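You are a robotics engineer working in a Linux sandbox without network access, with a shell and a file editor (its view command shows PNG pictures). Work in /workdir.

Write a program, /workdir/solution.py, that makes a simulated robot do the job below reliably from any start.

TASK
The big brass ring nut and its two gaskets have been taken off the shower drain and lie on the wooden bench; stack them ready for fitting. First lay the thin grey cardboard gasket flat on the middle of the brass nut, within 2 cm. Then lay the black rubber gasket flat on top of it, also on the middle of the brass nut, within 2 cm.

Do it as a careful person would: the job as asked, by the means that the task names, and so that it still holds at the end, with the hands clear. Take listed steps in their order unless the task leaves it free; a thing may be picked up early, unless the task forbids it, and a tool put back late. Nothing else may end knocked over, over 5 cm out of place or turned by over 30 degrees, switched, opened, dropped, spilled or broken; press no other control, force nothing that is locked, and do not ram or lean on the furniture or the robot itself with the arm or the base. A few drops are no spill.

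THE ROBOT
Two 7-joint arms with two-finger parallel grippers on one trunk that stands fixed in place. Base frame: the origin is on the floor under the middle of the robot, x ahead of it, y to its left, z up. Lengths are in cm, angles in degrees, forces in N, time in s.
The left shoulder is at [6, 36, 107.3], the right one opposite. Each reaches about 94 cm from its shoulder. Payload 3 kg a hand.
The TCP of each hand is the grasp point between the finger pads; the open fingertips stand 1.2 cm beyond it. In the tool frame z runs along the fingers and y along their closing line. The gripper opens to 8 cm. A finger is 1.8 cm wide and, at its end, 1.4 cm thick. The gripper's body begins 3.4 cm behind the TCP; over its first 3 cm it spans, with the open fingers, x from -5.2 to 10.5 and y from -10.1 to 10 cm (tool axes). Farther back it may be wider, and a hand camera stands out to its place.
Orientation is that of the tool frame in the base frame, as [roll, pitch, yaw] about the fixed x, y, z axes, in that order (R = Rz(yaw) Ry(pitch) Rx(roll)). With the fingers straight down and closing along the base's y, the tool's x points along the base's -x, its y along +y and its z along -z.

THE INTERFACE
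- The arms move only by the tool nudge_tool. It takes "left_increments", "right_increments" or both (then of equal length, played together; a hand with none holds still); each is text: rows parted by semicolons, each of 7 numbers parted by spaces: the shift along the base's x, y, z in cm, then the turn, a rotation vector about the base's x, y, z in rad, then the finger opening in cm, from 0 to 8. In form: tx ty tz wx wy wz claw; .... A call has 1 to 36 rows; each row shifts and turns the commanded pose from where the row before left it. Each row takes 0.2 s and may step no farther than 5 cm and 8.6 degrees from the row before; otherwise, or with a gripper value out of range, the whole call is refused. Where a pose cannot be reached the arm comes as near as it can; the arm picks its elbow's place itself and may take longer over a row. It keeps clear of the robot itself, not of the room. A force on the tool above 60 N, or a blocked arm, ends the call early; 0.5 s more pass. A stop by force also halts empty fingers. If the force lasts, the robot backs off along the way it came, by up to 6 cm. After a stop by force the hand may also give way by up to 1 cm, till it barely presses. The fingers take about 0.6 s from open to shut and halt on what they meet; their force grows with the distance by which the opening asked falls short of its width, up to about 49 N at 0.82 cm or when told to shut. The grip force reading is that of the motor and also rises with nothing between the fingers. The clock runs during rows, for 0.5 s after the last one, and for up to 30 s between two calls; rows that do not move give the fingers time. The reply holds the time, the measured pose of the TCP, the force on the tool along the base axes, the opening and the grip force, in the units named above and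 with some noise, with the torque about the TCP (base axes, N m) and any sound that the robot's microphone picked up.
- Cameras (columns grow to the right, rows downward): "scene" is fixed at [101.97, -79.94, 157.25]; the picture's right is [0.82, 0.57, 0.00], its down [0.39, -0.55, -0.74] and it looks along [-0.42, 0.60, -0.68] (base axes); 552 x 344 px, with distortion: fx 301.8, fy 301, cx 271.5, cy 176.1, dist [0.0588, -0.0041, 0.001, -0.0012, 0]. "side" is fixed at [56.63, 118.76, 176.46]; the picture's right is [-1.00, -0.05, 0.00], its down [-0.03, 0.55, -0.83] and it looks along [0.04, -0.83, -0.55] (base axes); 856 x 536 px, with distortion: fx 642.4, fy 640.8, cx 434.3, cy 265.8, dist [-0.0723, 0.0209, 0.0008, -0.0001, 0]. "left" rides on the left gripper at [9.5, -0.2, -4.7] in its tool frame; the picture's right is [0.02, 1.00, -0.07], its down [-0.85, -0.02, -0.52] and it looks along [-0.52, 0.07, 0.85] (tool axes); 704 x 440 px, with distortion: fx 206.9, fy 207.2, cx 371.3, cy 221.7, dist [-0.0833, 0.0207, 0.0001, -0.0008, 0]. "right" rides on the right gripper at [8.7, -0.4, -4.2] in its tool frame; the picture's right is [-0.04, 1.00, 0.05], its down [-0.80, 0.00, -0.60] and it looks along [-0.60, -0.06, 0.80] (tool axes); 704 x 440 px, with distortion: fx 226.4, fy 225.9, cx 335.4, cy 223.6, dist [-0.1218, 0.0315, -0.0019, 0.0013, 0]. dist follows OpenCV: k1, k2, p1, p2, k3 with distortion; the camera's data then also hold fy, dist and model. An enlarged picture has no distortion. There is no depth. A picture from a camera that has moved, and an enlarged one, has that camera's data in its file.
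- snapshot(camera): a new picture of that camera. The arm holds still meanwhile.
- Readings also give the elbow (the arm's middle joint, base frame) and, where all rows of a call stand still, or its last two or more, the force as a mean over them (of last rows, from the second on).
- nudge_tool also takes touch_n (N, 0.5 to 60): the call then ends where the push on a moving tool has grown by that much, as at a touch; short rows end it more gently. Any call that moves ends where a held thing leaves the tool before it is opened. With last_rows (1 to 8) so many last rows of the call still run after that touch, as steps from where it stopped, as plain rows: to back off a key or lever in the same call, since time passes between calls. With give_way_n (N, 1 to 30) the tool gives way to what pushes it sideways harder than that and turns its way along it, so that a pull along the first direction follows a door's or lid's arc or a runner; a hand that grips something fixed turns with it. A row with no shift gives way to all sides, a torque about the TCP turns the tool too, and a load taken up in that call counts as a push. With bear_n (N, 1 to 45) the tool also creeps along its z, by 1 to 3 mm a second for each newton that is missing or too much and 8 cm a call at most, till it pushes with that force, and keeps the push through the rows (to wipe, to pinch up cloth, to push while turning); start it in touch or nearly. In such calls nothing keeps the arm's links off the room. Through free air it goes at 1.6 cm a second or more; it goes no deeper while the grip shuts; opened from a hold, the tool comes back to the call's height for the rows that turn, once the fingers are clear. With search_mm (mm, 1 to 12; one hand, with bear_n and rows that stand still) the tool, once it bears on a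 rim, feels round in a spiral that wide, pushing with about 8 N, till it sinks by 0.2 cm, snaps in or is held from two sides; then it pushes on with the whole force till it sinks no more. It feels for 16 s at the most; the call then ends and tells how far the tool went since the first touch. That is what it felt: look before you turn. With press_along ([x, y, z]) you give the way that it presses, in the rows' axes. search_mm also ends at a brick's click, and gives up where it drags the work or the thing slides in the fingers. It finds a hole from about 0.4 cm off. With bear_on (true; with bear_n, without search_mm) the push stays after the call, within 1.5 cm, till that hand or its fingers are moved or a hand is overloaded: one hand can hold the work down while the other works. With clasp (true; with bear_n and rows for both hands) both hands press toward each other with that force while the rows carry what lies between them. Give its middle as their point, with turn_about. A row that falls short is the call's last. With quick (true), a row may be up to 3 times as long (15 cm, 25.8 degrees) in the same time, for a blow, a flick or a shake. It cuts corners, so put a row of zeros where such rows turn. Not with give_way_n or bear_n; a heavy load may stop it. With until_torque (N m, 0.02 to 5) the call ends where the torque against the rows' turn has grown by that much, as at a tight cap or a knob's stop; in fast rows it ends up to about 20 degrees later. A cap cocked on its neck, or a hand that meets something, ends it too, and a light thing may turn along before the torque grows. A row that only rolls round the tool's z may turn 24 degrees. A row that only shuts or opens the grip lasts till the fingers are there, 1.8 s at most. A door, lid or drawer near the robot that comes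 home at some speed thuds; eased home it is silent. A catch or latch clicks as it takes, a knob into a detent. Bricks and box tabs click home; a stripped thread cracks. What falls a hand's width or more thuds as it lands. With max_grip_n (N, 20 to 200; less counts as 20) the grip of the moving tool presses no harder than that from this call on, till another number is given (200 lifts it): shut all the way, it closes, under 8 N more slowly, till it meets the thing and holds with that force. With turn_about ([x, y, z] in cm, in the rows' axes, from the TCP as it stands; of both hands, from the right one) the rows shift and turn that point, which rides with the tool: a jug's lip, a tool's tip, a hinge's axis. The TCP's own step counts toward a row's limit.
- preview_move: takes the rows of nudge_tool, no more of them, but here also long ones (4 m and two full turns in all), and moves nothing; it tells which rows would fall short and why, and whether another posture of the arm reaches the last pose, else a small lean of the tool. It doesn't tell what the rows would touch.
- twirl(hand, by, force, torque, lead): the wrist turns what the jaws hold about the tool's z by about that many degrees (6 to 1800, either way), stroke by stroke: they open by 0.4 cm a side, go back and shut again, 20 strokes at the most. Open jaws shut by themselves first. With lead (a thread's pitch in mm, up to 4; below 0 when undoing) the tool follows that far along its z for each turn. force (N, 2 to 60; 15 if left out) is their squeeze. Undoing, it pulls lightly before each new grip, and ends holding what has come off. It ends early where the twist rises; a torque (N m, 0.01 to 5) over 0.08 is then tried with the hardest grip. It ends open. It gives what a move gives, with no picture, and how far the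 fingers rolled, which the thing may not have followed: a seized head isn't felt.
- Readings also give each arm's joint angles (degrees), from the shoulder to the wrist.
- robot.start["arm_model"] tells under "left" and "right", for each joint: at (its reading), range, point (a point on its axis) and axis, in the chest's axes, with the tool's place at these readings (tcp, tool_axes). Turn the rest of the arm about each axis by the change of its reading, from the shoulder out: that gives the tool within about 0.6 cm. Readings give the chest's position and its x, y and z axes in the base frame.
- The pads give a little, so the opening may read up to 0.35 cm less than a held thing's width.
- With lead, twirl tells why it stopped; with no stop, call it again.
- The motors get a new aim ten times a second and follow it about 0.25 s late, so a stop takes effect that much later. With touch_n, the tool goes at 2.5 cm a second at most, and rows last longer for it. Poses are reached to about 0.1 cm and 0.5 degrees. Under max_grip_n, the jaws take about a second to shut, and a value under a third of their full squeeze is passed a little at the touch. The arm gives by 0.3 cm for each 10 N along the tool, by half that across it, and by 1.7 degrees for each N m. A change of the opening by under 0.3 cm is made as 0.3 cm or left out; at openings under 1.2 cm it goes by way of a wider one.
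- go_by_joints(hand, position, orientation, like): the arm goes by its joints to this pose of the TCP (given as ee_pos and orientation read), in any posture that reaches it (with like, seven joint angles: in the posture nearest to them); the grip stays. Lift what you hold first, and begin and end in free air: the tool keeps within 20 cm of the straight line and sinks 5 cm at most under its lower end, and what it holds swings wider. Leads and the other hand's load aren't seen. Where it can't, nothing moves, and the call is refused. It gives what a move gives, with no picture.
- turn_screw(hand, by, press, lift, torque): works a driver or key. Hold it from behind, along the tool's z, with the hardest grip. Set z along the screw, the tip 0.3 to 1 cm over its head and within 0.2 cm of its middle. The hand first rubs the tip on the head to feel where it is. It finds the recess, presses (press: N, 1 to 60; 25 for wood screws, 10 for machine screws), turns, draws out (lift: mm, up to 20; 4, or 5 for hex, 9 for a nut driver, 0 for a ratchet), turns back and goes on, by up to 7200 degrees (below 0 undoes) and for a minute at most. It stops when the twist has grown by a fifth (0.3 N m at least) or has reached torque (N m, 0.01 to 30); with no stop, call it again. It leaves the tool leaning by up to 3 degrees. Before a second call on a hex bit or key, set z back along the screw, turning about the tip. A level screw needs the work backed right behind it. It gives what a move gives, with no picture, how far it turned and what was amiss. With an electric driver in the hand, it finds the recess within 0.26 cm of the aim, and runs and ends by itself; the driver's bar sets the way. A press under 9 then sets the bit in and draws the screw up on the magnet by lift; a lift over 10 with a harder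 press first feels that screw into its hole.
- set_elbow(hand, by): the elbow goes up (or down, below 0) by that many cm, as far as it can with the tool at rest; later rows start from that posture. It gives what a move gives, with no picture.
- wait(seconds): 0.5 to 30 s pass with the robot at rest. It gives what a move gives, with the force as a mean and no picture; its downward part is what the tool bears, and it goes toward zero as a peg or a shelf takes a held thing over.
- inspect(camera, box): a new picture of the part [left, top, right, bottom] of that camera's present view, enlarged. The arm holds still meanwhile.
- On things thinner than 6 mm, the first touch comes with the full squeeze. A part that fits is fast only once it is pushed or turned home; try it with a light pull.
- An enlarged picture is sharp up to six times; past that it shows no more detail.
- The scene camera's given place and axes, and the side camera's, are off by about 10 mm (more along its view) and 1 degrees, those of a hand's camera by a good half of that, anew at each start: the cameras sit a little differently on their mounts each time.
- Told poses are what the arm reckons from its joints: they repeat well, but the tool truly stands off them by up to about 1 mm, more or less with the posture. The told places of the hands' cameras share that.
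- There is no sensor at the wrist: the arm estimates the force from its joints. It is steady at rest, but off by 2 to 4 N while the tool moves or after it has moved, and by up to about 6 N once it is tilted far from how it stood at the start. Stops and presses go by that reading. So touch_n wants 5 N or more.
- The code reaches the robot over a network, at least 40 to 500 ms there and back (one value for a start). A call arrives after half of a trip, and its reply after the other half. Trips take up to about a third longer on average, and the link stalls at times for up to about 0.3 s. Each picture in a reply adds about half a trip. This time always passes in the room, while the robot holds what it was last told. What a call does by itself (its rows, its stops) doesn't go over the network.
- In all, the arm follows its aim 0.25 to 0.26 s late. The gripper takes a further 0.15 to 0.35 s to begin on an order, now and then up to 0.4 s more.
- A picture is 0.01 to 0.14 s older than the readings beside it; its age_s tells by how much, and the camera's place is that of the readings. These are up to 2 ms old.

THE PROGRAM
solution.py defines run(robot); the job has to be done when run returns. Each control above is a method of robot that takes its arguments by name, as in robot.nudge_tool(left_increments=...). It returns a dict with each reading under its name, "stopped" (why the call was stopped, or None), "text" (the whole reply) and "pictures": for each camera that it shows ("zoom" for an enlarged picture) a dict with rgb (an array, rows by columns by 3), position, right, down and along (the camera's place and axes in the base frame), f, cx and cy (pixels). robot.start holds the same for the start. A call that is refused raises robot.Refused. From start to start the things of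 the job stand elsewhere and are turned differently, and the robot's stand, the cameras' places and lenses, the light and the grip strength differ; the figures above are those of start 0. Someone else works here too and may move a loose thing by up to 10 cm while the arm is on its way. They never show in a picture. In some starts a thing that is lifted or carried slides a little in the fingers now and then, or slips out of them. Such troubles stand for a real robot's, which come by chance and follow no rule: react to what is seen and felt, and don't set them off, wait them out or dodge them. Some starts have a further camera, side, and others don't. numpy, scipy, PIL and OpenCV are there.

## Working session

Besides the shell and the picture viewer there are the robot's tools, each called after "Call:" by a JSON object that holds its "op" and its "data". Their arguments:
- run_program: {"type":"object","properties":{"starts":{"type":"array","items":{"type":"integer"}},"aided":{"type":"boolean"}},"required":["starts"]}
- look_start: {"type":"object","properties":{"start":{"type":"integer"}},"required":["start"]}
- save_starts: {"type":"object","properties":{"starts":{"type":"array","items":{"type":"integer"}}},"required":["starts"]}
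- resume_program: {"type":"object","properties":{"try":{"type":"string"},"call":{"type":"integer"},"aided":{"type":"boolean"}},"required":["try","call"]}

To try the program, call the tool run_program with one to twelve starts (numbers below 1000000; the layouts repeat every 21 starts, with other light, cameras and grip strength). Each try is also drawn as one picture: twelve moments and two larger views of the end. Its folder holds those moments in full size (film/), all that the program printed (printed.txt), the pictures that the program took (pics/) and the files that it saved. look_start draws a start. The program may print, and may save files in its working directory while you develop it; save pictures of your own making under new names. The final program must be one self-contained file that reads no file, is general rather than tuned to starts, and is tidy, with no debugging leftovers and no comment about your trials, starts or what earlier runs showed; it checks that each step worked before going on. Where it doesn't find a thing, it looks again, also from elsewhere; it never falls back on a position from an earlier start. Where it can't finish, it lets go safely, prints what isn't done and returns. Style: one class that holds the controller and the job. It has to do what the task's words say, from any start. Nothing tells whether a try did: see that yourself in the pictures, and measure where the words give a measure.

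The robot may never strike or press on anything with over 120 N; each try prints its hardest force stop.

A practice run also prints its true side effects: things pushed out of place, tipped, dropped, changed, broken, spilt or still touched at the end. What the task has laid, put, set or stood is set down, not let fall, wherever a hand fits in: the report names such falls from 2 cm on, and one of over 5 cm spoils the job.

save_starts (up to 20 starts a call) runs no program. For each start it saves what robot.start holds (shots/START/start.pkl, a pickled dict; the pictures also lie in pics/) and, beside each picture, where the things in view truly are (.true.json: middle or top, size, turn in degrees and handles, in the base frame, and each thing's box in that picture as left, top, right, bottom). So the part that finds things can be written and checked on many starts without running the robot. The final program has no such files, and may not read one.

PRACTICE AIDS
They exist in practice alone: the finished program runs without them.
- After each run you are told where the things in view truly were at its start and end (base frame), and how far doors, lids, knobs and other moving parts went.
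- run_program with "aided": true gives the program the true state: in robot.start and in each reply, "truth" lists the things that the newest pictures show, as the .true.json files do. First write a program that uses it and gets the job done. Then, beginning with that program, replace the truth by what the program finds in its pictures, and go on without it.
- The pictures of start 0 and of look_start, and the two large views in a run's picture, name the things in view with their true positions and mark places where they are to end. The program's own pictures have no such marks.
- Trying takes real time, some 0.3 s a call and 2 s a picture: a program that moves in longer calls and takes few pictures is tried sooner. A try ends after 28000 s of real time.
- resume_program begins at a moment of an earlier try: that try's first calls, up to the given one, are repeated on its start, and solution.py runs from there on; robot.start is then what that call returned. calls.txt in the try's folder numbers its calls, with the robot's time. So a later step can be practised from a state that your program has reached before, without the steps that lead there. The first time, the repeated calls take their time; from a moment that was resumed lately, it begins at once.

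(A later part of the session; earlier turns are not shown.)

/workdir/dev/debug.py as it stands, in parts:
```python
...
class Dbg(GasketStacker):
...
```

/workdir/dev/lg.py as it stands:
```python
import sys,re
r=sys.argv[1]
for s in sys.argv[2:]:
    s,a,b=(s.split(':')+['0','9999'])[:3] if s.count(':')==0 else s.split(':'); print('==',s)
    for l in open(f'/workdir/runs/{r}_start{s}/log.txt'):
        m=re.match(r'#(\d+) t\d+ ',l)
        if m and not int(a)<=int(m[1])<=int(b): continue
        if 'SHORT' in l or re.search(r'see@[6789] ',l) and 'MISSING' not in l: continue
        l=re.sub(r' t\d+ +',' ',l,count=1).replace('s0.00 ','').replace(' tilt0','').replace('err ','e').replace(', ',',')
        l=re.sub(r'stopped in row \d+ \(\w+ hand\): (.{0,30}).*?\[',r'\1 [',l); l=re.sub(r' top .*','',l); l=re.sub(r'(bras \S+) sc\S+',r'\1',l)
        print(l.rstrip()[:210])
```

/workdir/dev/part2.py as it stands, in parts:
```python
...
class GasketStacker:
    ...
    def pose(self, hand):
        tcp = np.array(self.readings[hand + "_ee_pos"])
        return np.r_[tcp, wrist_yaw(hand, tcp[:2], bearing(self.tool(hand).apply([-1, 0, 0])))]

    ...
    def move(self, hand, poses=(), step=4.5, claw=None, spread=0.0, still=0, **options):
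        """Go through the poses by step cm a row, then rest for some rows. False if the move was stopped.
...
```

```bash
cd /workdir; sed -n 331,700p dev/part2.py; cat dev/debug.py dev/exp4.py dev/build.sh
```

```text
        states = cheapest_route(carry, take, rest, goals)
        if states is None:
            raise RuntimeError(f"there is no free way for the {kind}")

        heights = np.where(to_nut[states[2:]] < 2 * radius + 4, self.seat(kind), THICKNESS[RUBBER] * radius)
        heights[ndimage.binary_dilation(blocked[states])] = max([thing[2] for thing in self.things], default=0)
        return GRIPS[states[0][0]], np.c_[cells[states[2:]], heights, YAWS[states[1]]]

    # ------------------------------------------------------------ the job

    def take(self, kind, grip, yaw):
        """Stand the fingertips on the bench; close them gently on the gasket's wall or spread them inside it."""
        (hand, side), wall = grip, WALL * self.radius
        xy, doubt = self.grip_point(self.pinch_aim(kind)[0], side, yaw), 0.7 if self.felt_bench else 2.6
        if not self.descend(hand, xy, yaw, doubt) or self.move(hand, [(*xy, self.level(-doubt), yaw)], 0.15, touch_n=6):
            return False
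        self.move(hand, still=3, bear_n=8)
        if self.felt_bench and self.pose(hand)[2] > self.level(0.3):
            return False
        self.last_moved, self.grip = kind, grip
        for claw in (self.bore() + 0.7, self.bore() + 1.2) if side == INSIDE else (wall - 0.17, wall - 0.5):
            self.move(hand, claw=claw, still=5, max_grip_n=20, bear_n=8)
            if self.readings[hand + "_grasp_force"] > 7 or abs(self.readings[hand + "_width"] - claw) > 0.3:
                break
        if self.holds():
            self.felt_bench = self.pose(hand)[2] - TIP
        return self.holds()

    def follow(self, kind, route):
        """Carry a gasket along a route, climbing before and sinking after each of its higher parts."""
        hand, side = self.grip
        poses = [self.pose(hand)]
        for *middle, height, heading in route:
            pose = (*self.grip_point(middle, side, heading), self.level(height + CLEARANCE), heading)
            lower, higher = sorted((poses[-1], pose), key=lambda p: p[2])
            poses += [(*lower[:2], higher[2], lower[3]), pose]
        arrived = self.rise(hand, poses[1][2], 1.2) and self.holds() and self.move(hand, poses[1:], 3.2)
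        x, y, _, yaw = self.pose(hand)
        self.places[kind] = self.grip_point((x, y), -side, yaw)
        return arrived and norm(self.places[kind] - route[-1, :2]) < 1.5

    def set_down(self, middle, seat):
        hand, side = self.grip
        _, _, z, yaw = self.pose(hand)
        xy = self.grip_point(middle, side, yaw)
        self.move(hand, [(*xy, z, yaw), (*xy, self.level(seat + 0.2), yaw)], 0.5, touch_n=7)

    def deliver(self, kind, route, aside):
        """Take a held gasket to the route's end, making sure of the nut before it is laid there."""
        hand = self.grip[0]
        for _ in range(5):
            onto_nut = norm(route[-1, :2] - self.places[NUT]) < self.radius
            arrived = self.follow(kind, route)
            if not self.holds():
                return
            if not arrived:
                aside, self.map_is_good = True, False
            elif not onto_nut:
                return self.set_down(route[-1, :2], 0)
            elif not self.observe(hand, BELOW[kind], kind) or (kind == RUBBER and not self.seated(CARD, ALLOWED)):
                aside = True
            elif self.apart(kind) < ALLOWED:
                return self.set_down(self.off_tray(self.places[NUT]), self.seat(kind))
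            route = self.plan(kind, aside)[1]
        raise RuntimeError(f"the {kind} could not be carried on")

    def let_go(self, hand):
        if self.grip:
            self.move(hand, claw=PINCH_OPENING, still=3)
        self.grip = None
        self.rise(hand, self.level(CHECK_HEIGHT), 2.5)

    def bring(self, kind, aside=False):
        """One attempt to lay a gasket on the nut, or out of its way; ends with a look at the outcome."""
        grip, route = self.plan(kind, aside)
        (hand, side), yaw, before = grip, route[0, 3], dict(self.places)
        middle, opening = self.pinch_aim(kind)
        xy = self.grip_point(middle, side, yaw)
        self.misses[GRIPS.index(grip)] += 100 * ramp(abs(YAWS - yaw), 30, 0)
        self.go_over(hand, xy, yaw, TRAVEL_HEIGHT, opening)
        if self.descend(hand, xy, yaw, HOVER_HEIGHT) and self.observe(hand, [kind]):
            if all(norm(self.places[ring] - before[ring]) < 1 for ring in RINGS) and self.take(kind, grip, yaw):
                self.nudges[kind] = self.misses[:] = 0
                self.deliver(kind, route, aside)
        self.let_go(hand)
        self.confirm(hand, [kind, *BELOW[kind]] if self.apart(kind) < 3 * self.radius else [kind])

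    def nudge(self, kind):
        """Centre a gasket that lies askew on the nut: the fingers hook it in, sink into the nut and spread.

        If the nut has strayed from its first place, they then slide it back toward there.
        """
        self.nudges[kind] += 1
        nut, outward = self.places[NUT], unit(bearing(self.places[kind] - self.places[NUT]))
        middle = self.off_tray(nut)
        entry = self.off_tray(nut + outward * max(0, self.apart(kind) - 1.4))
        end = self.off_tray(self.nut_home + (nut - self.nut_home) / max(1, norm(nut - self.nut_home) / (ASTRAY - 1)))
        cost, blocked = (part.max(2) for part in self.posture_costs(np.array([entry, *np.linspace(middle, end, 4)])))
        cost = np.where(blocked | BY_WALL[:, None], np.inf, cost + self.misses - 400 * abs(unit(YAWS + 90) @ outward))
        if not np.isfinite(cost.min()) or self.nudges[kind] > MAX_NUDGES:
            raise RuntimeError(f"the {kind} cannot be centred")
        grip, turn = np.unravel_index(cost.argmin(), cost.shape)
        hand, yaw, height = GRIPS[grip][0], YAWS[turn], self.seat(kind) + 0.25
        self.go_over(hand, entry, yaw, TRAVEL_HEIGHT, 0.5)
        self.misses[grip] += 100 * ramp(abs(YAWS - yaw), 30, 0)
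        way_in = ((entry, height), (middle, height), (0.7 * middle + 0.3 * entry, 0.15))
        if all(self.descend(hand, xy, yaw, tips) for xy, tips in way_in):
            # Rising fingers lift the gasket's edge over the nut's rim as they push it.
            rim = (*middle, self.level(self.seat(CARD) - 0.3), yaw)
            self.move(hand, [rim], 0.09, claw=1.2, spread=self.bore() - 1.3, max_grip_n=20)
            self.move(hand, still=3)
            if norm(end - middle) > 0.5:
                self.descend(hand, end, yaw, 0.6)
            self.move(hand, claw=1.5, still=3)
        self.let_go(hand)
        self.confirm(hand, RINGS if self.apart(RUBBER) < 3 * self.radius else [NUT, CARD])

    def next_step(self):
        """Do what the stack needs next; False once it is finished."""
        rubber_on = self.apart(RUBBER) < NUDGE_RANGE[RUBBER]
        within = {kind: ALLOWED if self.nudges[kind] > 1 else CENTRED + 0.4 * rubber_on for kind in RINGS}
        if not self.map_is_good:
            self.map_bench(self.tour(self.viewpoints()))
        elif not self.seated(CARD, within[CARD]):
            in_the_way = (self.apart(RUBBER) < 2 * self.radius
                          or self.last_moved == RUBBER and self.apart(RUBBER, CARD) < 2 * self.radius)
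            if self.apart(CARD) < NUDGE_RANGE[CARD] and (rubber_on or not in_the_way):
                self.nudge(CARD)
            elif in_the_way:
                self.bring(RUBBER, aside=not self.seated(CARD, ALLOWED))
            else:
                self.bring(CARD)
        elif norm(self.places[NUT] - self.nut_home) > ASTRAY and self.nudges[CARD] < 4:
            self.nudge(CARD)
        elif self.seated(RUBBER, within[RUBBER]):
            return False
        elif rubber_on:
            self.nudge(RUBBER)
        else:
            self.bring(RUBBER)
        return True

    def withdraw(self):
        """Set down whatever is still held and take both hands clear."""
        if self.grip:
            hand = self.grip[0]
            self.descend(hand, self.pose(hand)[:2], self.pose(hand)[3], 0.2)
            self.let_go(hand)
        for hand in HANDS:
            self.park(hand)

    def run(self):
        try:
            self.survey()
            for _ in range(MAX_STEPS):
                if not self.next_step():
                    break
        except (RuntimeError, self.robot.Refused) as trouble:
            print("Stopped:", trouble)
        try:
            self.withdraw()
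        except (RuntimeError, self.robot.Refused) as trouble:
            print("The hands could not be taken clear:", trouble)
        for kind in (CARD, RUBBER):
            if self.seated(kind, ALLOWED):
                print(f"The {kind} lies flat, {self.apart(kind):.1f} cm from the middle of the nut.")
            else:
                print(f"Not done: the {kind} does not lie flat on the middle of the nut.")


def run(robot):
    GasketStacker(robot).run()


import time as _time, pickle as _pickle, traceback as _tb
_TN={CARD:'cardboard gasket',NUT:'brass lock nut',RUBBER:'flat rubber gasket'}
def _f(a): return np.round(np.asarray(a,float),1).tolist()
class _Spy:
    def __init__(s,r): s.r=r; s.start=r.start; s.Refused=r.Refused; s.T={}; s.n=0
    def __getattr__(s,k):
        def call(**kw):
            s.n+=1; rep=getattr(s.r,k)(**kw)
            if k=='snapshot':
                t=rep.get('truth') or []
                if isinstance(t,dict): t=t.get('things',[])
                s.T={x['name']:x for x in t}
            return rep
        return call
class Dbg(GasketStacker):
    def __init__(s,r): s.out=open('log.txt','w'); super().__init__(_Spy(r))
    def log(s,*a): print('#%d t%.0f'%(s.robot.n,s.readings['clock']),*a,file=s.out,flush=True)
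    def move(s,h,poses=(),step=4.5,claw=None,spread=0.0,still=0,**o):
        ok=super().move(h,poses,step,claw,spread,still,**o)
        if claw==1.5 and still==3: s.log('  spread to',s.last_w,'of %.2f'%s.bore(),'yaw %.0f'%s.pose(h)[3])
        s.last_w=s.readings[h+'_width']
        if not ok and o.get('touch_n')!=6: s.log('  STOP',s.readings['stopped'][:90],_f(s.pose(h)-[0,0,s.level(0),0]),'w',s.readings[h+'_width'],'g',s.readings[h+'_grasp_force'],o)
        elif ok and len(poses) and (norm((s.pose(h)-poses[-1])[:3])>0.4 or abs(s.pose(h)[3]-poses[-1][3])>2): s.log('  SHORT',h,_f(s.pose(h)),_f(poses[-1]),s.readings[h+'_joint angles'])
        return ok
    def picture(s,h,*a,**k):
        p=super().picture(h,*a,**k); s.pic=p
        _pickle.dump(dict(pic={k:v for k,v in p.items() if k not in('rgb','clear')},clear=np.packbits(p['clear']),T=s.robot.T,bench=s.bench,radius=s.radius,places=dict(s.places),strip=s.strip),open('p%03d.pkl'%s.robot.n,'wb'))
        return p
    def map_bench(s,v):
        t=_time.process_time(); super().map_bench(v)
        s.log('map z %.2f R %.2f'%(s.bench,s.radius),{k[:4]:_f(p) for k,p in s.places.items()},'strip',_f([bearing(s.strip[0]),*s.strip[1:]]),[_f([*t_[0],*t_[1:]]) for t_ in s.things],'cpu %.1f'%(_time.process_time()-t))
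    def observe(s,h,wanted=(),held=None):
        old=dict(s.places); ok=super().observe(h,wanted,held); o=[]; seen={k for k in RINGS if s.places[k] is not old[k]}; wanted=s.unseen
        for k in RINGS:
            t=s.robot.T.get(_TN[k])
            if k in seen or k in wanted or k==held:
                o.append('%s%s %s s%.2f sc%.2f'%(k[:4],'' if k in seen else '(held)' if k==held else ' MISSING',_f(s.places[k]),s.slopes[k],s.pic['sights'].get(k,[0])[0])+(' [err %.2f h%.1f tilt%s]'%(norm(s.places[k]-t['centre'][:2]),t['centre'][2]-s.level(0)+TIP,t['tilt']) if t else ''))
        s.log('  see@%.0f'%(s.pose(h)[2]-s.level(0)),' | '.join(o)); return ok
    def plan(s,kind,aside):
        t=_time.process_time(); g,r=super().plan(kind,aside)
        s.log('PLAN',kind[:4],'aside' if aside else '',g,len(r),_f(r[0]),'->',_f(r[-1]),'top %.0f'%r[:,2].max(),'edge %.1f'%((r[:,:2]@s.strip[0]).min()-s.strip[1]),'cpu %.1f'%(_time.process_time()-t)); return g,r
    def take(s,kind,grip,yaw):
        ok=super().take(kind,grip,yaw); h=grip[0]; s.log('  pinch','ok' if ok else 'MISS','z %.2f'%s.pose(h)[2],'ask %.2f'%s.claw[h],'w',s.readings[h+'_width'],'g',s.readings[h+'_grasp_force']); return ok
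    def set_down(s,*a): s.log('  set_down'); super().set_down(*a)
    def nudge(s,kind): s.log('NUDGE',kind[:4],'%.1f'%s.apart(kind)); super().nudge(kind)
def run(robot):
    d=Dbg(robot)
    try: d.run()
    except Exception: d.log(_tb.format_exc()); raise
    d.log('END')
def run(robot):
    s=Dbg(robot); h='right'; s.claw[h]=0.6
    def tell(a):
        r=robot.snapshot(camera=h); t=r.get('truth') or []
        if isinstance(t,dict): t=t.get('things',[])
        print(a,s.readings['clock'],_f(s.pose(h)),s.readings[h+'_width'],s.readings[h+'_contact_force'],[(x['name'][:4],x['centre'],x['tilt']) for x in t if 'nut' in x['name'] or 'card' in x['name']],s.readings['text'][-100:] if 'sound' in s.readings['text'] else '')
    x,y,z,yaw=s.pose(h); tell('start')
    s.move(h,[(x-0.7,y-3.2,z,yaw)],2); tell('moved')
    s.move(h,claw=2.4,still=3); tell('open')
    for k in range(3): s.move(h,[(x-0.7,y-3.2,z+3+3*k,yaw)],2.5); tell('up')
#!/bin/bash
cd /workdir; cat dev/part1.py dev/part2.py $(for x in "$@"; do echo dev/$x.py; done) > solution.py; python3 -c "import solution"; wc -l solution.py
```

```bash
cd /workdir; ls runs/027_start127; sed -n 105,130p runs/027_start127/calls.txt | cut -c1-400; cd dev; python3 lg.py 027 127 | tail -40
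```

```text
calls.txt
film
film.png
log.txt
p003.pkl
p006.pkl
p009.pkl
p011.pkl
p013.pkl
p015.pkl
p017.pkl
p019.pkl
p022.pkl
p024.pkl
p026.pkl
p028.pkl
p030.pkl
p032.pkl
p035.pkl
p042.pkl
p046.pkl
p057.pkl
p061.pkl
p071.pkl
p075.pkl
p083.pkl
p087.pkl
p095.pkl
p099.pkl
p109.pkl
p113.pkl
p122.pkl
pics
printed.txt
solution.py
105 238.0 s nudge_tool
106 239.9 s nudge_tool
107 241.6 s nudge_tool
108 243.5 s nudge_tool
109 243.6 s snapshot
110 245.2 s nudge_tool
111 246.3 s nudge_tool
112 253.0 s nudge_tool
113 253.2 s snapshot
114 256.6 s nudge_tool
115 259.0 s nudge_tool
116 260.3 s nudge_tool
117 266.7 s nudge_tool
118 268.0 s nudge_tool
119 269.3 s nudge_tool
120 273.4 s nudge_tool
121 274.5 s nudge_tool
122 274.7 s snapshot
123 276.0 s nudge_tool
124 277.5 s nudge_tool
125 278.3 s nudge_tool
126 279.0 s nudge_tool
127 279.9 s nudge_tool
128 281.0 s nudge_tool
== 127
#32 map z 72.73 R 5.10 {'bras': [74.4,25.2],'card': [77.6,47.0],'rubb': [66.3,-12.3]} strip [3.0,56.0,86.0] [[63.7,10.0,3.0,15.2,0.0],[63.0,65.8,6.2,11.6,0.0]] cpu 6.8
#32 PLAN card  ('left',-1) 16 [76.3,46.3,0.3,-15.0] -> [74.4,25.2,1.2,0.0]
#39 pinch ok z 74.83 ask 0.93 w 1.09 g 29.3
#42 see@3 bras [74.6,25.4] [e0.15 h0.6] | card(held) [74.4,25.2] s0.01 sc0.36 [e0.04 h2.9]
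#42 MISS-PLACE card [-1.3,-0.4] 1.4
#46 see@13 bras [74.7,25.2] [e0.23 h0.6] | card [73.3,25.0] s0.03 sc0.92 [e0.04 h1.3]
#46 NUDGE card 1.4
#55 spread to 4.69 of 5.01 yaw -30
#57 see@13 bras [74.7,25.2] [e0.23 h0.6] | card [73.8,25.5] s0.02 sc0.90 [e0.07 h1.3]
#57 PLAN rubb  ('left',0) 17 [66.2,-12.8,0.3,0.0] -> [75.4,11.7,1.4,45.0]
#65 pinch ok z 74.83 ask 5.71 w 5.21 g 0.0
#67 set_down
#71 see@13 bras [74.4,25.3] [e0.07 h0.6] | card [73.8,25.5] s0.02 sc0.82 [e0.04 h1.3] | rubb [75.4,11.7] s0.01 sc0.95 [e0.03 h0.2]
#71 PLAN rubb  ('left',0) 10 [75.1,11.8,1.4,-30.0] -> [74.4,25.3,1.4,-15.0]
#79 pinch ok z 74.83 ask 5.71 w 5.21 g 0.0
#83 see@13 bras [74.4,25.3] [e0.06 h0.6] | card [73.9,25.5] s0.03 sc0.87 [e0.12 h1.3] | rubb [75.2,10.8] s0.01 sc0.95 [e0.08 h0.2]
#83 PLAN rubb  ('left',0) 10 [75.1,11.8,1.4,-30.0] -> [74.4,25.3,1.4,-15.0]
#91 pinch ok z 74.85 ask 5.71 w 5.25 g 0.1
#95 see@13 bras [74.5,25.2] [e0.08 h0.6] | card [73.9,25.5] s0.02 sc0.87 [e0.08 h1.3] | rubb [74.5,9.6] s0.01 sc0.97 [e0.12 h0.2]
#95 PLAN rubb  ('left',1) 2 [75.3,10.2,0.3,-15.0] -> [75.2,11.7,1.4,-15.0]
#103 pinch ok z 74.80 ask 0.93 w 1.12 g 15.4
#105 set_down
#109 see@13 bras [74.7,25.3] [e0.22 h0.6] | card [73.9,25.5] s0.03 sc0.89 [e0.09 h1.3] | rubb [75.2,11.8] s0.01 sc0.96 [e0.03 h0.2]
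#109 PLAN rubb  ('left',0) 10 [75.4,11.8,1.4,-30.0] -> [74.7,25.3,1.4,0.0]
#117 pinch ok z 74.81 ask 5.71 w 5.25 g 0.0
#118 STOP the force on the tool passed i [75.7,12.2,1.2,-30.1] w 5.35 g 0.0 {}
#118 PLAN rubb aside ('left',0) 1 [75.2,11.8,1.4,-30.0] -> [75.2,11.8,1.4,-30.0]
#119 STOP the force on the tool passed i [75.7,12.6,1.3,-30.0] w 5.64 g 0.1 {}
#121 STOP the force on the tool passed i [75.8,12.8,1.3,-30.0] w 2.51 g 9.4 {}
#122 see@1 bras [74.7,25.1] [e0.23 h0.6] | card [73.9,25.5] sc0.52 [e0.06 h1.3] | rubb MISSING [75.7,12.6] s0.01 sc0.00 [e2.12 h0.5 tilt49]
#123 STOP the force on the tool passed i [75.7,12.8,1.4,-29.8] w 2.48 g 5.9 {}
#124 STOP the force on the tool passed i [75.6,12.8,1.5,-29.7] w 2.44 g 2.6 {}
#125 STOP the force on the tool passed i [75.7,12.8,1.4,-29.8] w 2.44 g 2.7 {}
#126 STOP the force on the tool passed i [75.6,12.8,1.4,-29.8] w 2.41 g 1.2 {}
#127 STOP the force on the tool passed i [75.6,12.8,1.4,-29.7] w 2.44 g 3.5 {}
#128 STOP the force on the tool passed i [75.6,12.8,1.4,-29.5] w 2.44 g 2.8 {}
#128 END
```

```bash
cd /workdir; sed -n 34,46p runs/027_start26/calls.txt | cut -c1-400; cd dev; python3 lg.py 027 26 | head -30; grep -l "STOP" ../runs/0[12]*/log.txt | wc -l; grep -h "STOP" ../runs/0[12]*/log.txt | cut -d' ' -f5-12 | sed 's/[0-9.]\+/N/g' | sort | uniq -c | sort -rn | head -20
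```

```text
34 69.6 s nudge_tool
35 76.2 s nudge_tool
36 76.2 s snapshot
37 78.5 s nudge_tool
38 82.7 s nudge_tool
39 83.9 s nudge_tool
40 86.9 s nudge_tool
41 87.8 s nudge_tool
42 89.4 s nudge_tool
43 91.2 s nudge_tool
44 91.3 s snapshot
45 92.6 s nudge_tool
46 93.4 s nudge_tool
== 26
#32 map z 74.76 R 5.12 {'bras': [74.7,-10.9],'card': [61.3,5.1],'rubb': [58.1,-13.7]} strip [-6.5,53.0,82.5] [[62.8,-37.0,6.2,11.0,0.0]] cpu 7.9
#32 PLAN card  ('right',1) 12 [61.4,5.7,0.3,15.0] -> [74.6,-10.9,1.2,15.0]
#40 pinch ok z 76.36 ask 0.93 w 1.1 g 29.1
#41 STOP the force on the tool passed i [60.0,9.4,0.2,14.6] w 0.82 g 0.1 {}
#44 see@13 card [61.2,5.1] s0.01 sc0.74 [e0.08 h0.0] | rubb [58.1,-13.7] sc0.65 [e0.05 h0.1]
#44 PLAN card  ('right',1) 12 [61.4,5.7,0.3,15.0] -> [74.6,-10.9,1.2,15.0]
#52 STOP the held thing left the tool;  [60.0,9.5,0.2,15.1] w 0.82 g 0.0 {'max_grip_n': 20,'bear_n': 8}
#53 pinch MISS z 76.50 ask 0.60 w 0.6 g 0.1
#56 see@12 card [61.0,5.7] s0.01 sc0.75 [e0.07 h0.0] | rubb [58.1,-13.6] sc0.61 [e0.08 h0.1]
#56 PLAN card  ('right',1) 12 [61.4,5.7,0.3,45.0] -> [74.6,-10.9,1.2,15.0]
#65 pinch ok z 76.34 ask 0.60 w 1.1 g 18.1
#67 STOP the held thing left the tool;  [64.8,2.1,2.9,18.7] w 0.8 g 0.0 {}
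#70 see@13 bras [74.9,-10.9] [e0.06 h0.7] | card [65.4,-0.0] s0.01 sc0.79 [e0.05 h0.1] | rubb [58.0,-13.4] s0.03 sc0.52 [e0.29 h0.2]
#70 PLAN card  ('right',1) 8 [65.2,-0.8,1.2,15.0] -> [74.6,-10.9,1.2,15.0]
#78 pinch ok z 76.33 ask 0.93 w 1.1 g 17.7
#80 STOP the held thing left the tool;  [70.5,-4.5,2.8,15.3] w 0.82 g 0.1 {}
#83 see@13 bras [74.8,-10.9] [e0.04 h0.7] | card [67.9,-4.3] s0.09 sc0.86 [e0.02 h0.7 tilt7]
#83 PLAN card  ('right',1) 6 [67.9,-4.1,1.2,15.0] -> [74.6,-10.9,1.2,15.0]
#91 pinch MISS z 76.34 ask 0.93 w 1.49 g 0.9
#94 see@12 bras [74.8,-10.9] [e0.03 h0.7] | card [67.8,-4.2] s0.11 sc0.66 [e0.05 h0.7 tilt7]
#94 PLAN card  ('right',1) 6 [67.9,-4.1,1.2,45.0] -> [74.6,-10.9,1.2,15.0]
#102 pinch MISS z 76.36 ask 0.93 w 1.48 g 0.2
#105 see@13 bras [74.8,-10.9] [e0.00 h0.7] | card [67.7,-4.2] s0.11 sc0.60 [e0.06 h0.7 tilt7]
#105 PLAN card  ('right',1) 6 [67.9,-4.1,1.2,-15.0] -> [74.6,-10.9,1.2,15.0]
#113 pinch ok z 76.34 ask 0.93 w 1.1 g 28.7
#116 see@3 bras [74.8,-10.9] [e0.00 h0.7] | card(held) [74.8,-10.9] s0.13 sc0.00 [e0.07 h3.2 tilt5]
#116 MISS-PLACE card [-4.0,0.5] 4.0
#120 see@13 bras [74.8,-10.9] [e0.00 h0.7] | card [70.7,-10.5] s0.18 sc0.54 [e0.04 h1.1 tilt11]
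#120 NUDGE card 4.1
32
    123 STOP stopped in row N (right hand): the
     67 STOP stopped in row N (left hand): the
```

```bash
cd /workdir; grep -B1 "STOP.*force on the tool" runs/0[12]*/log.txt | cut -c1-230 | head -60; cat runs/027_start127/printed.txt
```

```text
runs/013_start10/log.txt-#57 t102   g 20.4 1.07 POSE [61.27, -35.44, 83.71, -59.7] -1 76.19
runs/013_start10/log.txt:#58 t106   STOP stopped in row 17 (right hand): the force on the tool changed by as much as was asked; the [61.3, -35.5, 0.7, -59.7] w 1.09 g 20.3 {'touch_n': 7}
--
runs/013_start10/log.txt-#70 t124   g 22.4 1.07 POSE [61.37, -35.4, 83.74, -60.099999999999994] -1 76.21
runs/013_start10/log.txt:#71 t129   STOP stopped in row 17 (right hand): the force on the tool changed by as much as was asked; the [61.2, -35.4, 0.6, -60.1] w 1.07 g 22.7 {'touch_n': 7}
--
runs/013_start10/log.txt-#96 t170   g 21.0 1.07 POSE [61.28, -35.36, 83.73, -59.80000000000001] -1 76.23
runs/013_start10/log.txt:#97 t174   STOP stopped in row 17 (right hand): the force on the tool changed by as much as was asked; the [61.3, -35.4, 0.6, -59.8] w 1.07 g 21.6 {'touch_n': 7}
--
runs/015_start106/log.txt-#97 t196 PLAN rubb  ('left', -1) 15 [74.2, 4.3, 0.0, -180.0] -> [74.6, 25.3, 1.4, -120.0] top 1 edge 18.3 cpu 0.1
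runs/015_start106/log.txt:#101 t215   STOP stopped in row 26 (left hand): the force on the tool changed by as much as was asked; the  [74.5, 8.7, 9.5, -179.5] w 2.37 g 0.1 {'touch_n': 10}
--
runs/017_start109/log.txt-#32 t60 at [ 51.81498778 -19.95694564] [np.float64(68.64803042691022), np.float64(37.218086384296726), np.float64(30.603600173530367)]
runs/017_start109/log.txt:#36 t85   STOP stopped in row 20 (right hand): the force on the tool changed by as much as was asked; the [59.3, -19.5, 10.0, -0.1] w 0.43 g 0.0 {'touch_n': 7}
runs/017_start109/log.txt:#39 t92   STOP stopped in row 11 (right hand): the force on the tool changed by as much as was asked; the [55.2, -19.8, 3.0, -59.7] w 0.43 g 0.1 {'touch_n': 7}
runs/017_start109/log.txt:#42 t98   STOP stopped in row 13 (right hand): the force on the tool changed by as much as was asked; the [56.2, -19.7, 3.0, -45.1] w 0.43 g 0.1 {'touch_n': 7}
runs/017_start109/log.txt:#45 t105   STOP stopped in row 17 (right hand): the force on the tool changed by as much as was asked; the [57.9, -19.7, 2.9, -30.2] w 0.43 g 0.1 {'touch_n': 7}
runs/017_start109/log.txt:#48 t113   STOP stopped in row 21 (right hand): the force on the tool changed by as much as was asked; the [59.2, -19.6, 3.0, -15.1] w 0.43 g 0.0 {'touch_n': 7}
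runs/017_start109/log.txt:#51 t121   STOP stopped in row 20 (right hand): the force on the tool changed by as much as was asked; the [59.3, -19.6, 3.0, -0.1] w 0.43 g 0.0 {'touch_n': 7}
runs/017_start109/log.txt:#54 t129   STOP stopped in row 20 (right hand): the force on the tool changed by as much as was asked; the [59.1, -19.6, 3.0, 14.9] w 0.43 g 0.1 {'touch_n': 7}
runs/017_start109/log.txt:#57 t136   STOP stopped in row 18 (right hand): the force on the tool changed by as much as was asked; the [58.2, -19.7, 3.0, 29.8] w 0.43 g 0.0 {'touch_n': 7}
runs/017_start109/log.txt:#60 t143   STOP stopped in row 14 (right hand): the force on the tool changed by as much as was asked; the [56.6, -19.7, 3.0, 44.9] w 0.43 g 0.0 {'touch_n': 7}
runs/017_start109/log.txt:#63 t149   STOP stopped in row 11 (right hand): the force on the tool changed by as much as was asked; the [55.4, -19.7, 3.0, 59.7] w 0.43 g 0.1 {'touch_n': 7}
runs/017_start109/log.txt:#66 t154   STOP stopped in row 10 (right hand): the force on the tool changed by as much as was asked; the [54.7, -19.8, 3.0, 74.8] w 0.43 g 0.1 {'touch_n': 7}
runs/017_start109/log.txt:#69 t159   STOP stopped in row 10 (right hand): the force on the tool changed by as much as was asked; the [54.7, -19.7, 2.9, 89.9] w 0.43 g 0.1 {'touch_n': 7}
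runs/017_start109/log.txt:#72 t165   STOP stopped in row 9 (right hand): the force on the tool changed by as much as was asked; the  [54.6, -19.8, 3.0, 105.0] w 0.43 g 0.0 {'touch_n': 7}
runs/017_start109/log.txt:#75 t170   STOP stopped in row 10 (right hand): the force on the tool changed by as much as was asked; the [54.9, -19.8, 3.0, 120.1] w 0.43 g 0.1 {'touch_n': 7}
runs/017_start109/log.txt:#78 t176   STOP stopped in row 10 (right hand): the force on the tool changed by as much as was asked; the [55.1, -19.7, 3.0, 149.9] w 0.43 g 0.1 {'touch_n': 7}
runs/017_start109/log.txt:#81 t182   STOP stopped in row 8 (right hand): the force on the tool changed by as much as was asked; the  [54.2, -19.8, 2.9, 180.1] w 0.43 g 0.0 {'touch_n': 7}
--
runs/017_start12/log.txt-#32 t57 at [69.19417333 19.98387055] [np.float64(37.91195796568349)]
runs/017_start12/log.txt:#35 t75   STOP stopped in row 20 (left hand): the force on the tool changed by as much as was asked; the  [76.6, 20.3, 9.9, 0.0] w 0.41 g 0.1 {'touch_n': 7}
runs/017_start12/log.txt:#38 t82   STOP stopped in row 11 (left hand): the force on the tool changed by as much as was asked; the  [72.6, 20.2, 3.0, 60.1] w 0.41 g 0.0 {'touch_n': 7}
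runs/017_start12/log.txt:#41 t88   STOP stopped in row 15 (left hand): the force on the tool changed by as much as was asked; the  [74.0, 20.2, 2.9, 44.8] w 0.41 g 0.0 {'touch_n': 7}
runs/017_start12/log.txt:#44 t96   STOP stopped in row 19 (left hand): the force on the tool changed by as much as was asked; the  [75.8, 20.3, 2.9, 30.0] w 0.41 g 0.0 {'touch_n': 7}
runs/017_start12/log.txt:#47 t103   STOP stopped in row 21 (left hand): the force on the tool changed by as much as was asked; the  [76.4, 20.3, 3.0, 15.0] w 0.41 g 0.0 {'touch_n': 7}
runs/017_start12/log.txt:#50 t111   STOP stopped in row 21 (left hand): the force on the tool changed by as much as was asked; the  [76.6, 20.3, 3.1, 0.2] w 0.41 g 0.0 {'touch_n': 7}
runs/017_start12/log.txt:#53 t119   STOP stopped in row 20 (left hand): the force on the tool changed by as much as was asked; the  [76.4, 20.4, 3.0, -14.7] w 0.41 g 0.0 {'touch_n': 7}
runs/017_start12/log.txt:#56 t125   STOP stopped in row 16 (left hand): the force on the tool changed by as much as was asked; the  [74.8, 20.3, 3.0, -30.0] w 0.41 g 0.0 {'touch_n': 7}
runs/017_start12/log.txt:#59 t131   STOP stopped in row 12 (left hand): the force on the tool changed by as much as was asked; the  [73.4, 20.1, 2.9, -44.8] w 0.41 g 0.0 {'touch_n': 7}
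runs/017_start12/log.txt:#62 t136   STOP stopped in row 10 (left hand): the force on the tool changed by as much as was asked; the  [72.2, 20.0, 3.1, -60.0] w 0.41 g 0.2 {'touch_n': 7}
runs/017_start12/log.txt:#65 t141   STOP stopped in row 9 (left hand): the force on the tool changed by as much as was asked; the c [71.8, 20.0, 3.0, -74.8] w 0.41 g 0.0 {'touch_n': 7}
runs/017_start12/log.txt:#68 t146   STOP stopped in row 9 (left hand): the force on the tool changed by as much as was asked; the c [71.8, 20.1, 3.0, -90.0] w 0.41 g 0.0 {'touch_n': 7}
runs/017_start12/log.txt:#71 t151   STOP stopped in row 9 (left hand): the force on the tool changed by as much as was asked; the c [71.9, 20.0, 3.1, -104.8] w 0.41 g 0.0 {'touch_n': 7}
runs/017_start12/log.txt:#74 t156   STOP stopped in row 11 (left hand): the force on the tool changed by as much as was asked; the  [72.6, 20.1, 3.0, -120.2] w 0.41 g 0.2 {'touch_n': 7}
runs/017_start12/log.txt:#77 t161   STOP stopped in row 8 (left hand): the force on the tool changed by as much as was asked; the c [71.6, 20.0, 3.0, -150.1] w 0.41 g 0.1 {'touch_n': 7}
runs/017_start12/log.txt:#80 t166   STOP stopped in row 6 (left hand): the force on the tool changed by as much as was asked; the c [70.9, 20.1, 3.0, -180.1] w 0.41 g 0.1 {'touch_n': 7}
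--
runs/017_start17/log.txt-#32 t51 at [69.40845002 19.93925306] []
runs/017_start17/log.txt:#35 t71   STOP stopped in row 20 (left hand): the force on the tool changed by as much as was asked; the  [76.6, 20.7, 10.0, 0.5] w 0.43 g 0.1 {'touch_n': 7}
runs/017_start17/log.txt:#38 t77   STOP stopped in row 11 (left hand): the force on the tool changed by as much as was asked; the  [73.0, 20.3, 3.1, 59.9] w 0.43 g 0.0 {'touch_n': 7}
runs/017_start17/log.txt:#41 t82   STOP stopped in row 15 (left hand): the force on the tool changed by as much as was asked; the  [74.5, 20.4, 3.0, 44.9] w 0.43 g 0.1 {'touch_n': 7}
runs/017_start17/log.txt:#44 t89   STOP stopped in row 20 (left hand): the force on the tool changed by as much as was asked; the  [76.4, 20.7, 3.0, 29.8] w 0.43 g 0.1 {'touch_n': 7}
runs/017_start17/log.txt:#47 t96   STOP stopped in row 20 (left hand): the force on the tool changed by as much as was asked; the  [76.6, 20.6, 3.0, 14.9] w 0.43 g 0.0 {'touch_n': 7}
runs/017_start17/log.txt:#50 t103   STOP stopped in row 20 (left hand): the force on the tool changed by as much as was asked; the  [76.6, 20.6, 2.9, 0.0] w 0.43 g 0.0 {'touch_n': 7}
runs/017_start17/log.txt:#53 t109   STOP stopped in row 19 (left hand): the force on the tool changed by as much as was asked; the  [76.2, 20.6, 3.0, -14.7] w 0.43 g 0.1 {'touch_n': 7}
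runs/017_start17/log.txt:#56 t115   STOP stopped in row 16 (left hand): the force on the tool changed by as much as was asked; the  [74.7, 20.4, 3.0, -29.7] w 0.43 g 0.0 {'touch_n': 7}
runs/017_start17/log.txt:#59 t120   STOP stopped in row 12 (left hand): the force on the tool changed by as much as was asked; the  [73.1, 20.3, 2.9, -44.8] w 0.43 g 0.1 {'touch_n': 7}
runs/017_start17/log.txt:#62 t125   STOP stopped in row 9 (left hand): the force on the tool changed by as much as was asked; the c [72.2, 20.2, 3.0, -59.7] w 0.43 g 0.2 {'touch_n': 7}
runs/017_start17/log.txt:#65 t129   STOP stopped in row 9 (left hand): the force on the tool changed by as much as was asked; the c [71.9, 20.2, 3.1, -74.8] w 0.43 g 0.1 {'touch_n': 7}
Stopped: the left arm is blocked
The hands could not be taken clear: the left arm is blocked
The cardboard gasket lies flat, 0.9 cm from the middle of the nut.
Not done: the rubber gasket does not lie flat on the middle of the nut.
```

```bash
cd /workdir; cat > dev/exp6.py <<'E'
def run(robot):
    s=Dbg(robot); h='left'; s.claw[h]=5.71
    def tell(a):
        r=s.readings
        print(a,r['clock'],np.round(s.pose(h),2),r[h+'_orientation'],r[h+'_width'],'F',r[h+'_contact_force'],'M',r[h+'_moment'],r['stopped'])
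    x,y,z,yaw=s.pose(h); tell('start')
    for k in range(8):
        ok=s.move(h,[(x,y,z+0.3*(k+1),yaw)],0.15,touch_n=15); tell('up')
        if not ok: break
    s.move(h,still=3); tell('rest')
    robot.snapshot(camera='scene')
    try: robot.snapshot(camera='side')
    except Exception as e: print(e)
    robot.snapshot(camera='left')
E
dev/build.sh debug exp6
```

```text
997 solution.py
```

Call:
{"op": "resume_program", "data": {"try": "027_start127", "call": 117, "aided": true}}

```text
start 127: the program ran to its end; ended at 273 s after 7 calls; force stops 1, the hardest at 352 N; side effects: flat rubber gasket was let fall 3 cm into its place; picture: runs/028_start127/film.png
truly, at the start (base frame, cm): cardboard gasket middle [77.6, 47.1, 73.7], turned -119.0 degrees; brass lock nut middle [74.5, 25.3, 74.2], turned 135.0 degrees; flat rubber gasket middle [66.3, -12.2, 73.8], turned -113.0 degrees; long pvc pipe middle [63.9, 10.1, 80.8], turned 47.0 degrees; lid middle [63.5, 66.4, 83.7], turned -104.0 degrees; washing soda tub middle [63.5, 66.4, 78.7], turned -104.0 degrees
truly, at the end (base frame, cm): cardboard gasket middle [73.8, 25.5, 74.9], turned -89.0 degrees; brass lock nut middle [74.5, 25.3, 74.2], turned 134.0 degrees; flat rubber gasket middle [74.2, 8.4, 73.8], turned -67.0 degrees; long pvc pipe middle [63.9, 10.1, 80.8], turned 47.0 degrees; flat steel drain key middle [107.0, 8.9, 85.9], turned -151.0 degrees; steel drain strainer middle [106.6, 9.1, 87.3], turned -152.0 degrees; inner caulking nut middle [107.3, 8.7, 85.6], turned -152.0 degrees; brass shower drain middle [107.5, 8.6, 85.0], turned -152.0 degrees; ribbed rubber pipe seal middle [107.9, 8.4, 84.0], turned -152.0 degrees
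start 266.7 [ 75.29  11.7   74.83 -30.2 ] [-180.0, 0.2, 149.8] 5.25 F [-1.1, -0.9, 8.0] M [0.14, -0.03, 0.03] None
up 267.8 [ 75.28  11.82  74.85 -30.2 ] [-180.0, 0.1, 149.8] 5.25 F [-0.5, -1.8, 3.1] M [0.17, -0.13, 0.03] None
up 269.4 [ 75.32  11.69  75.39 -30.1 ] [-179.8, -0.4, 149.9] 5.25 F [-0.3, -0.1, -1.1] M [0.02, -0.11, -0.01] None
up 270.8 [ 75.3   11.64  75.48 -30.2 ] [179.8, -0.4, 149.8] 5.71 F [1.2, -1.7, -0.4] M [0.21, 0.11, 0.11] stopped in row 3 (left hand): the force on the tool passed its limit at 352 N (the readings are from after the stop); the commanded pose is now the measured one
rest 272.1 [ 75.35  11.75  75.79 -30.1 ] [179.3, 0.0, 149.9] 5.71 F [-0.3, -0.6, 0.3] M [0.1, 0.01, -0.06] None
```

```bash
cd /workdir; ls runs/028_start127/ runs/028_start127/pics runs/028_start127/film; grep "STOP.*passed its\|STOP.*passed i" runs/0[12]*/log.txt | cut -c1-200
```

```text
runs/028_start127/:
calls.txt
film
film.png
log.txt
pics
printed.txt
solution.py

runs/028_start127/film:
00_0s.png
01_18s.png
02_34s.png
03_50s.png
04_81s.png
05_98s.png
06_119s.png
07_145s.png
08_180s.png
09_210s.png
10_253s.png
11_273s.png

runs/028_start127/pics:
152_scene.json
152_scene.png
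153_side.json
153_side.png
154_left.json
154_left.png
runs/027_start127/log.txt:#118 t268   STOP stopped in row 3 (left hand): the force on the tool passed its limit at 184 N (the reading [75.7, 12.2, 1.2, -30.1] w 5.35 g 0.0 {}
runs/027_start127/log.txt:#119 t269   STOP stopped in row 2 (left hand): the force on the tool passed its limit at 87 N (the readings [75.7, 12.6, 1.3, -30.0] w 5.64 g 0.1 {}
runs/027_start127/log.txt:#121 t274   STOP stopped in row 3 (left hand): the force on the tool passed its limit at 69 N (the readings [75.8, 12.8, 1.3, -30.0] w 2.51 g 9.4 {}
runs/027_start127/log.txt:#123 t276   STOP stopped in row 2 (left hand): the force on the tool passed its limit at 66 N (the readings [75.7, 12.8, 1.4, -29.8] w 2.48 g 5.9 {}
runs/027_start127/log.txt:#124 t278   STOP stopped in row 2 (left hand): the force on the tool passed its limit at 60 N (the readings [75.6, 12.8, 1.5, -29.7] w 2.44 g 2.6 {}
runs/027_start127/log.txt:#125 t278   STOP stopped in row 1 (left hand): the force on the tool passed its limit at 60 N (the readings [75.7, 12.8, 1.4, -29.8] w 2.44 g 2.7 {}
runs/027_start127/log.txt:#126 t279   STOP stopped in row 1 (left hand): the force on the tool passed its limit at 60 N (the readings [75.6, 12.8, 1.4, -29.8] w 2.41 g 1.2 {}
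runs/027_start127/log.txt:#127 t280   STOP stopped in row 1 (left hand): the force on the tool passed its limit at 60 N (the readings [75.6, 12.8, 1.4, -29.7] w 2.44 g 3.5 {}
runs/027_start127/log.txt:#128 t281   STOP stopped in row 1 (left hand): the force on the tool passed its limit at 60 N (the readings [75.6, 12.8, 1.4, -29.5] w 2.44 g 2.8 {}
runs/027_start26/log.txt:#41 t88   STOP stopped in row 2 (right hand): the force on the tool passed its limit at 60 N (the reading [60.0, 9.4, 0.2, 14.6] w 0.82 g 0.1 {}
runs/028_start127/log.txt:#3 t271   STOP stopped in row 3 (left hand): the force on the tool passed its limit at 352 N (the reading [75.3, 11.6, 21.5, -30.2] w 5.71 g 0.1 {'touch_n': 15}
```

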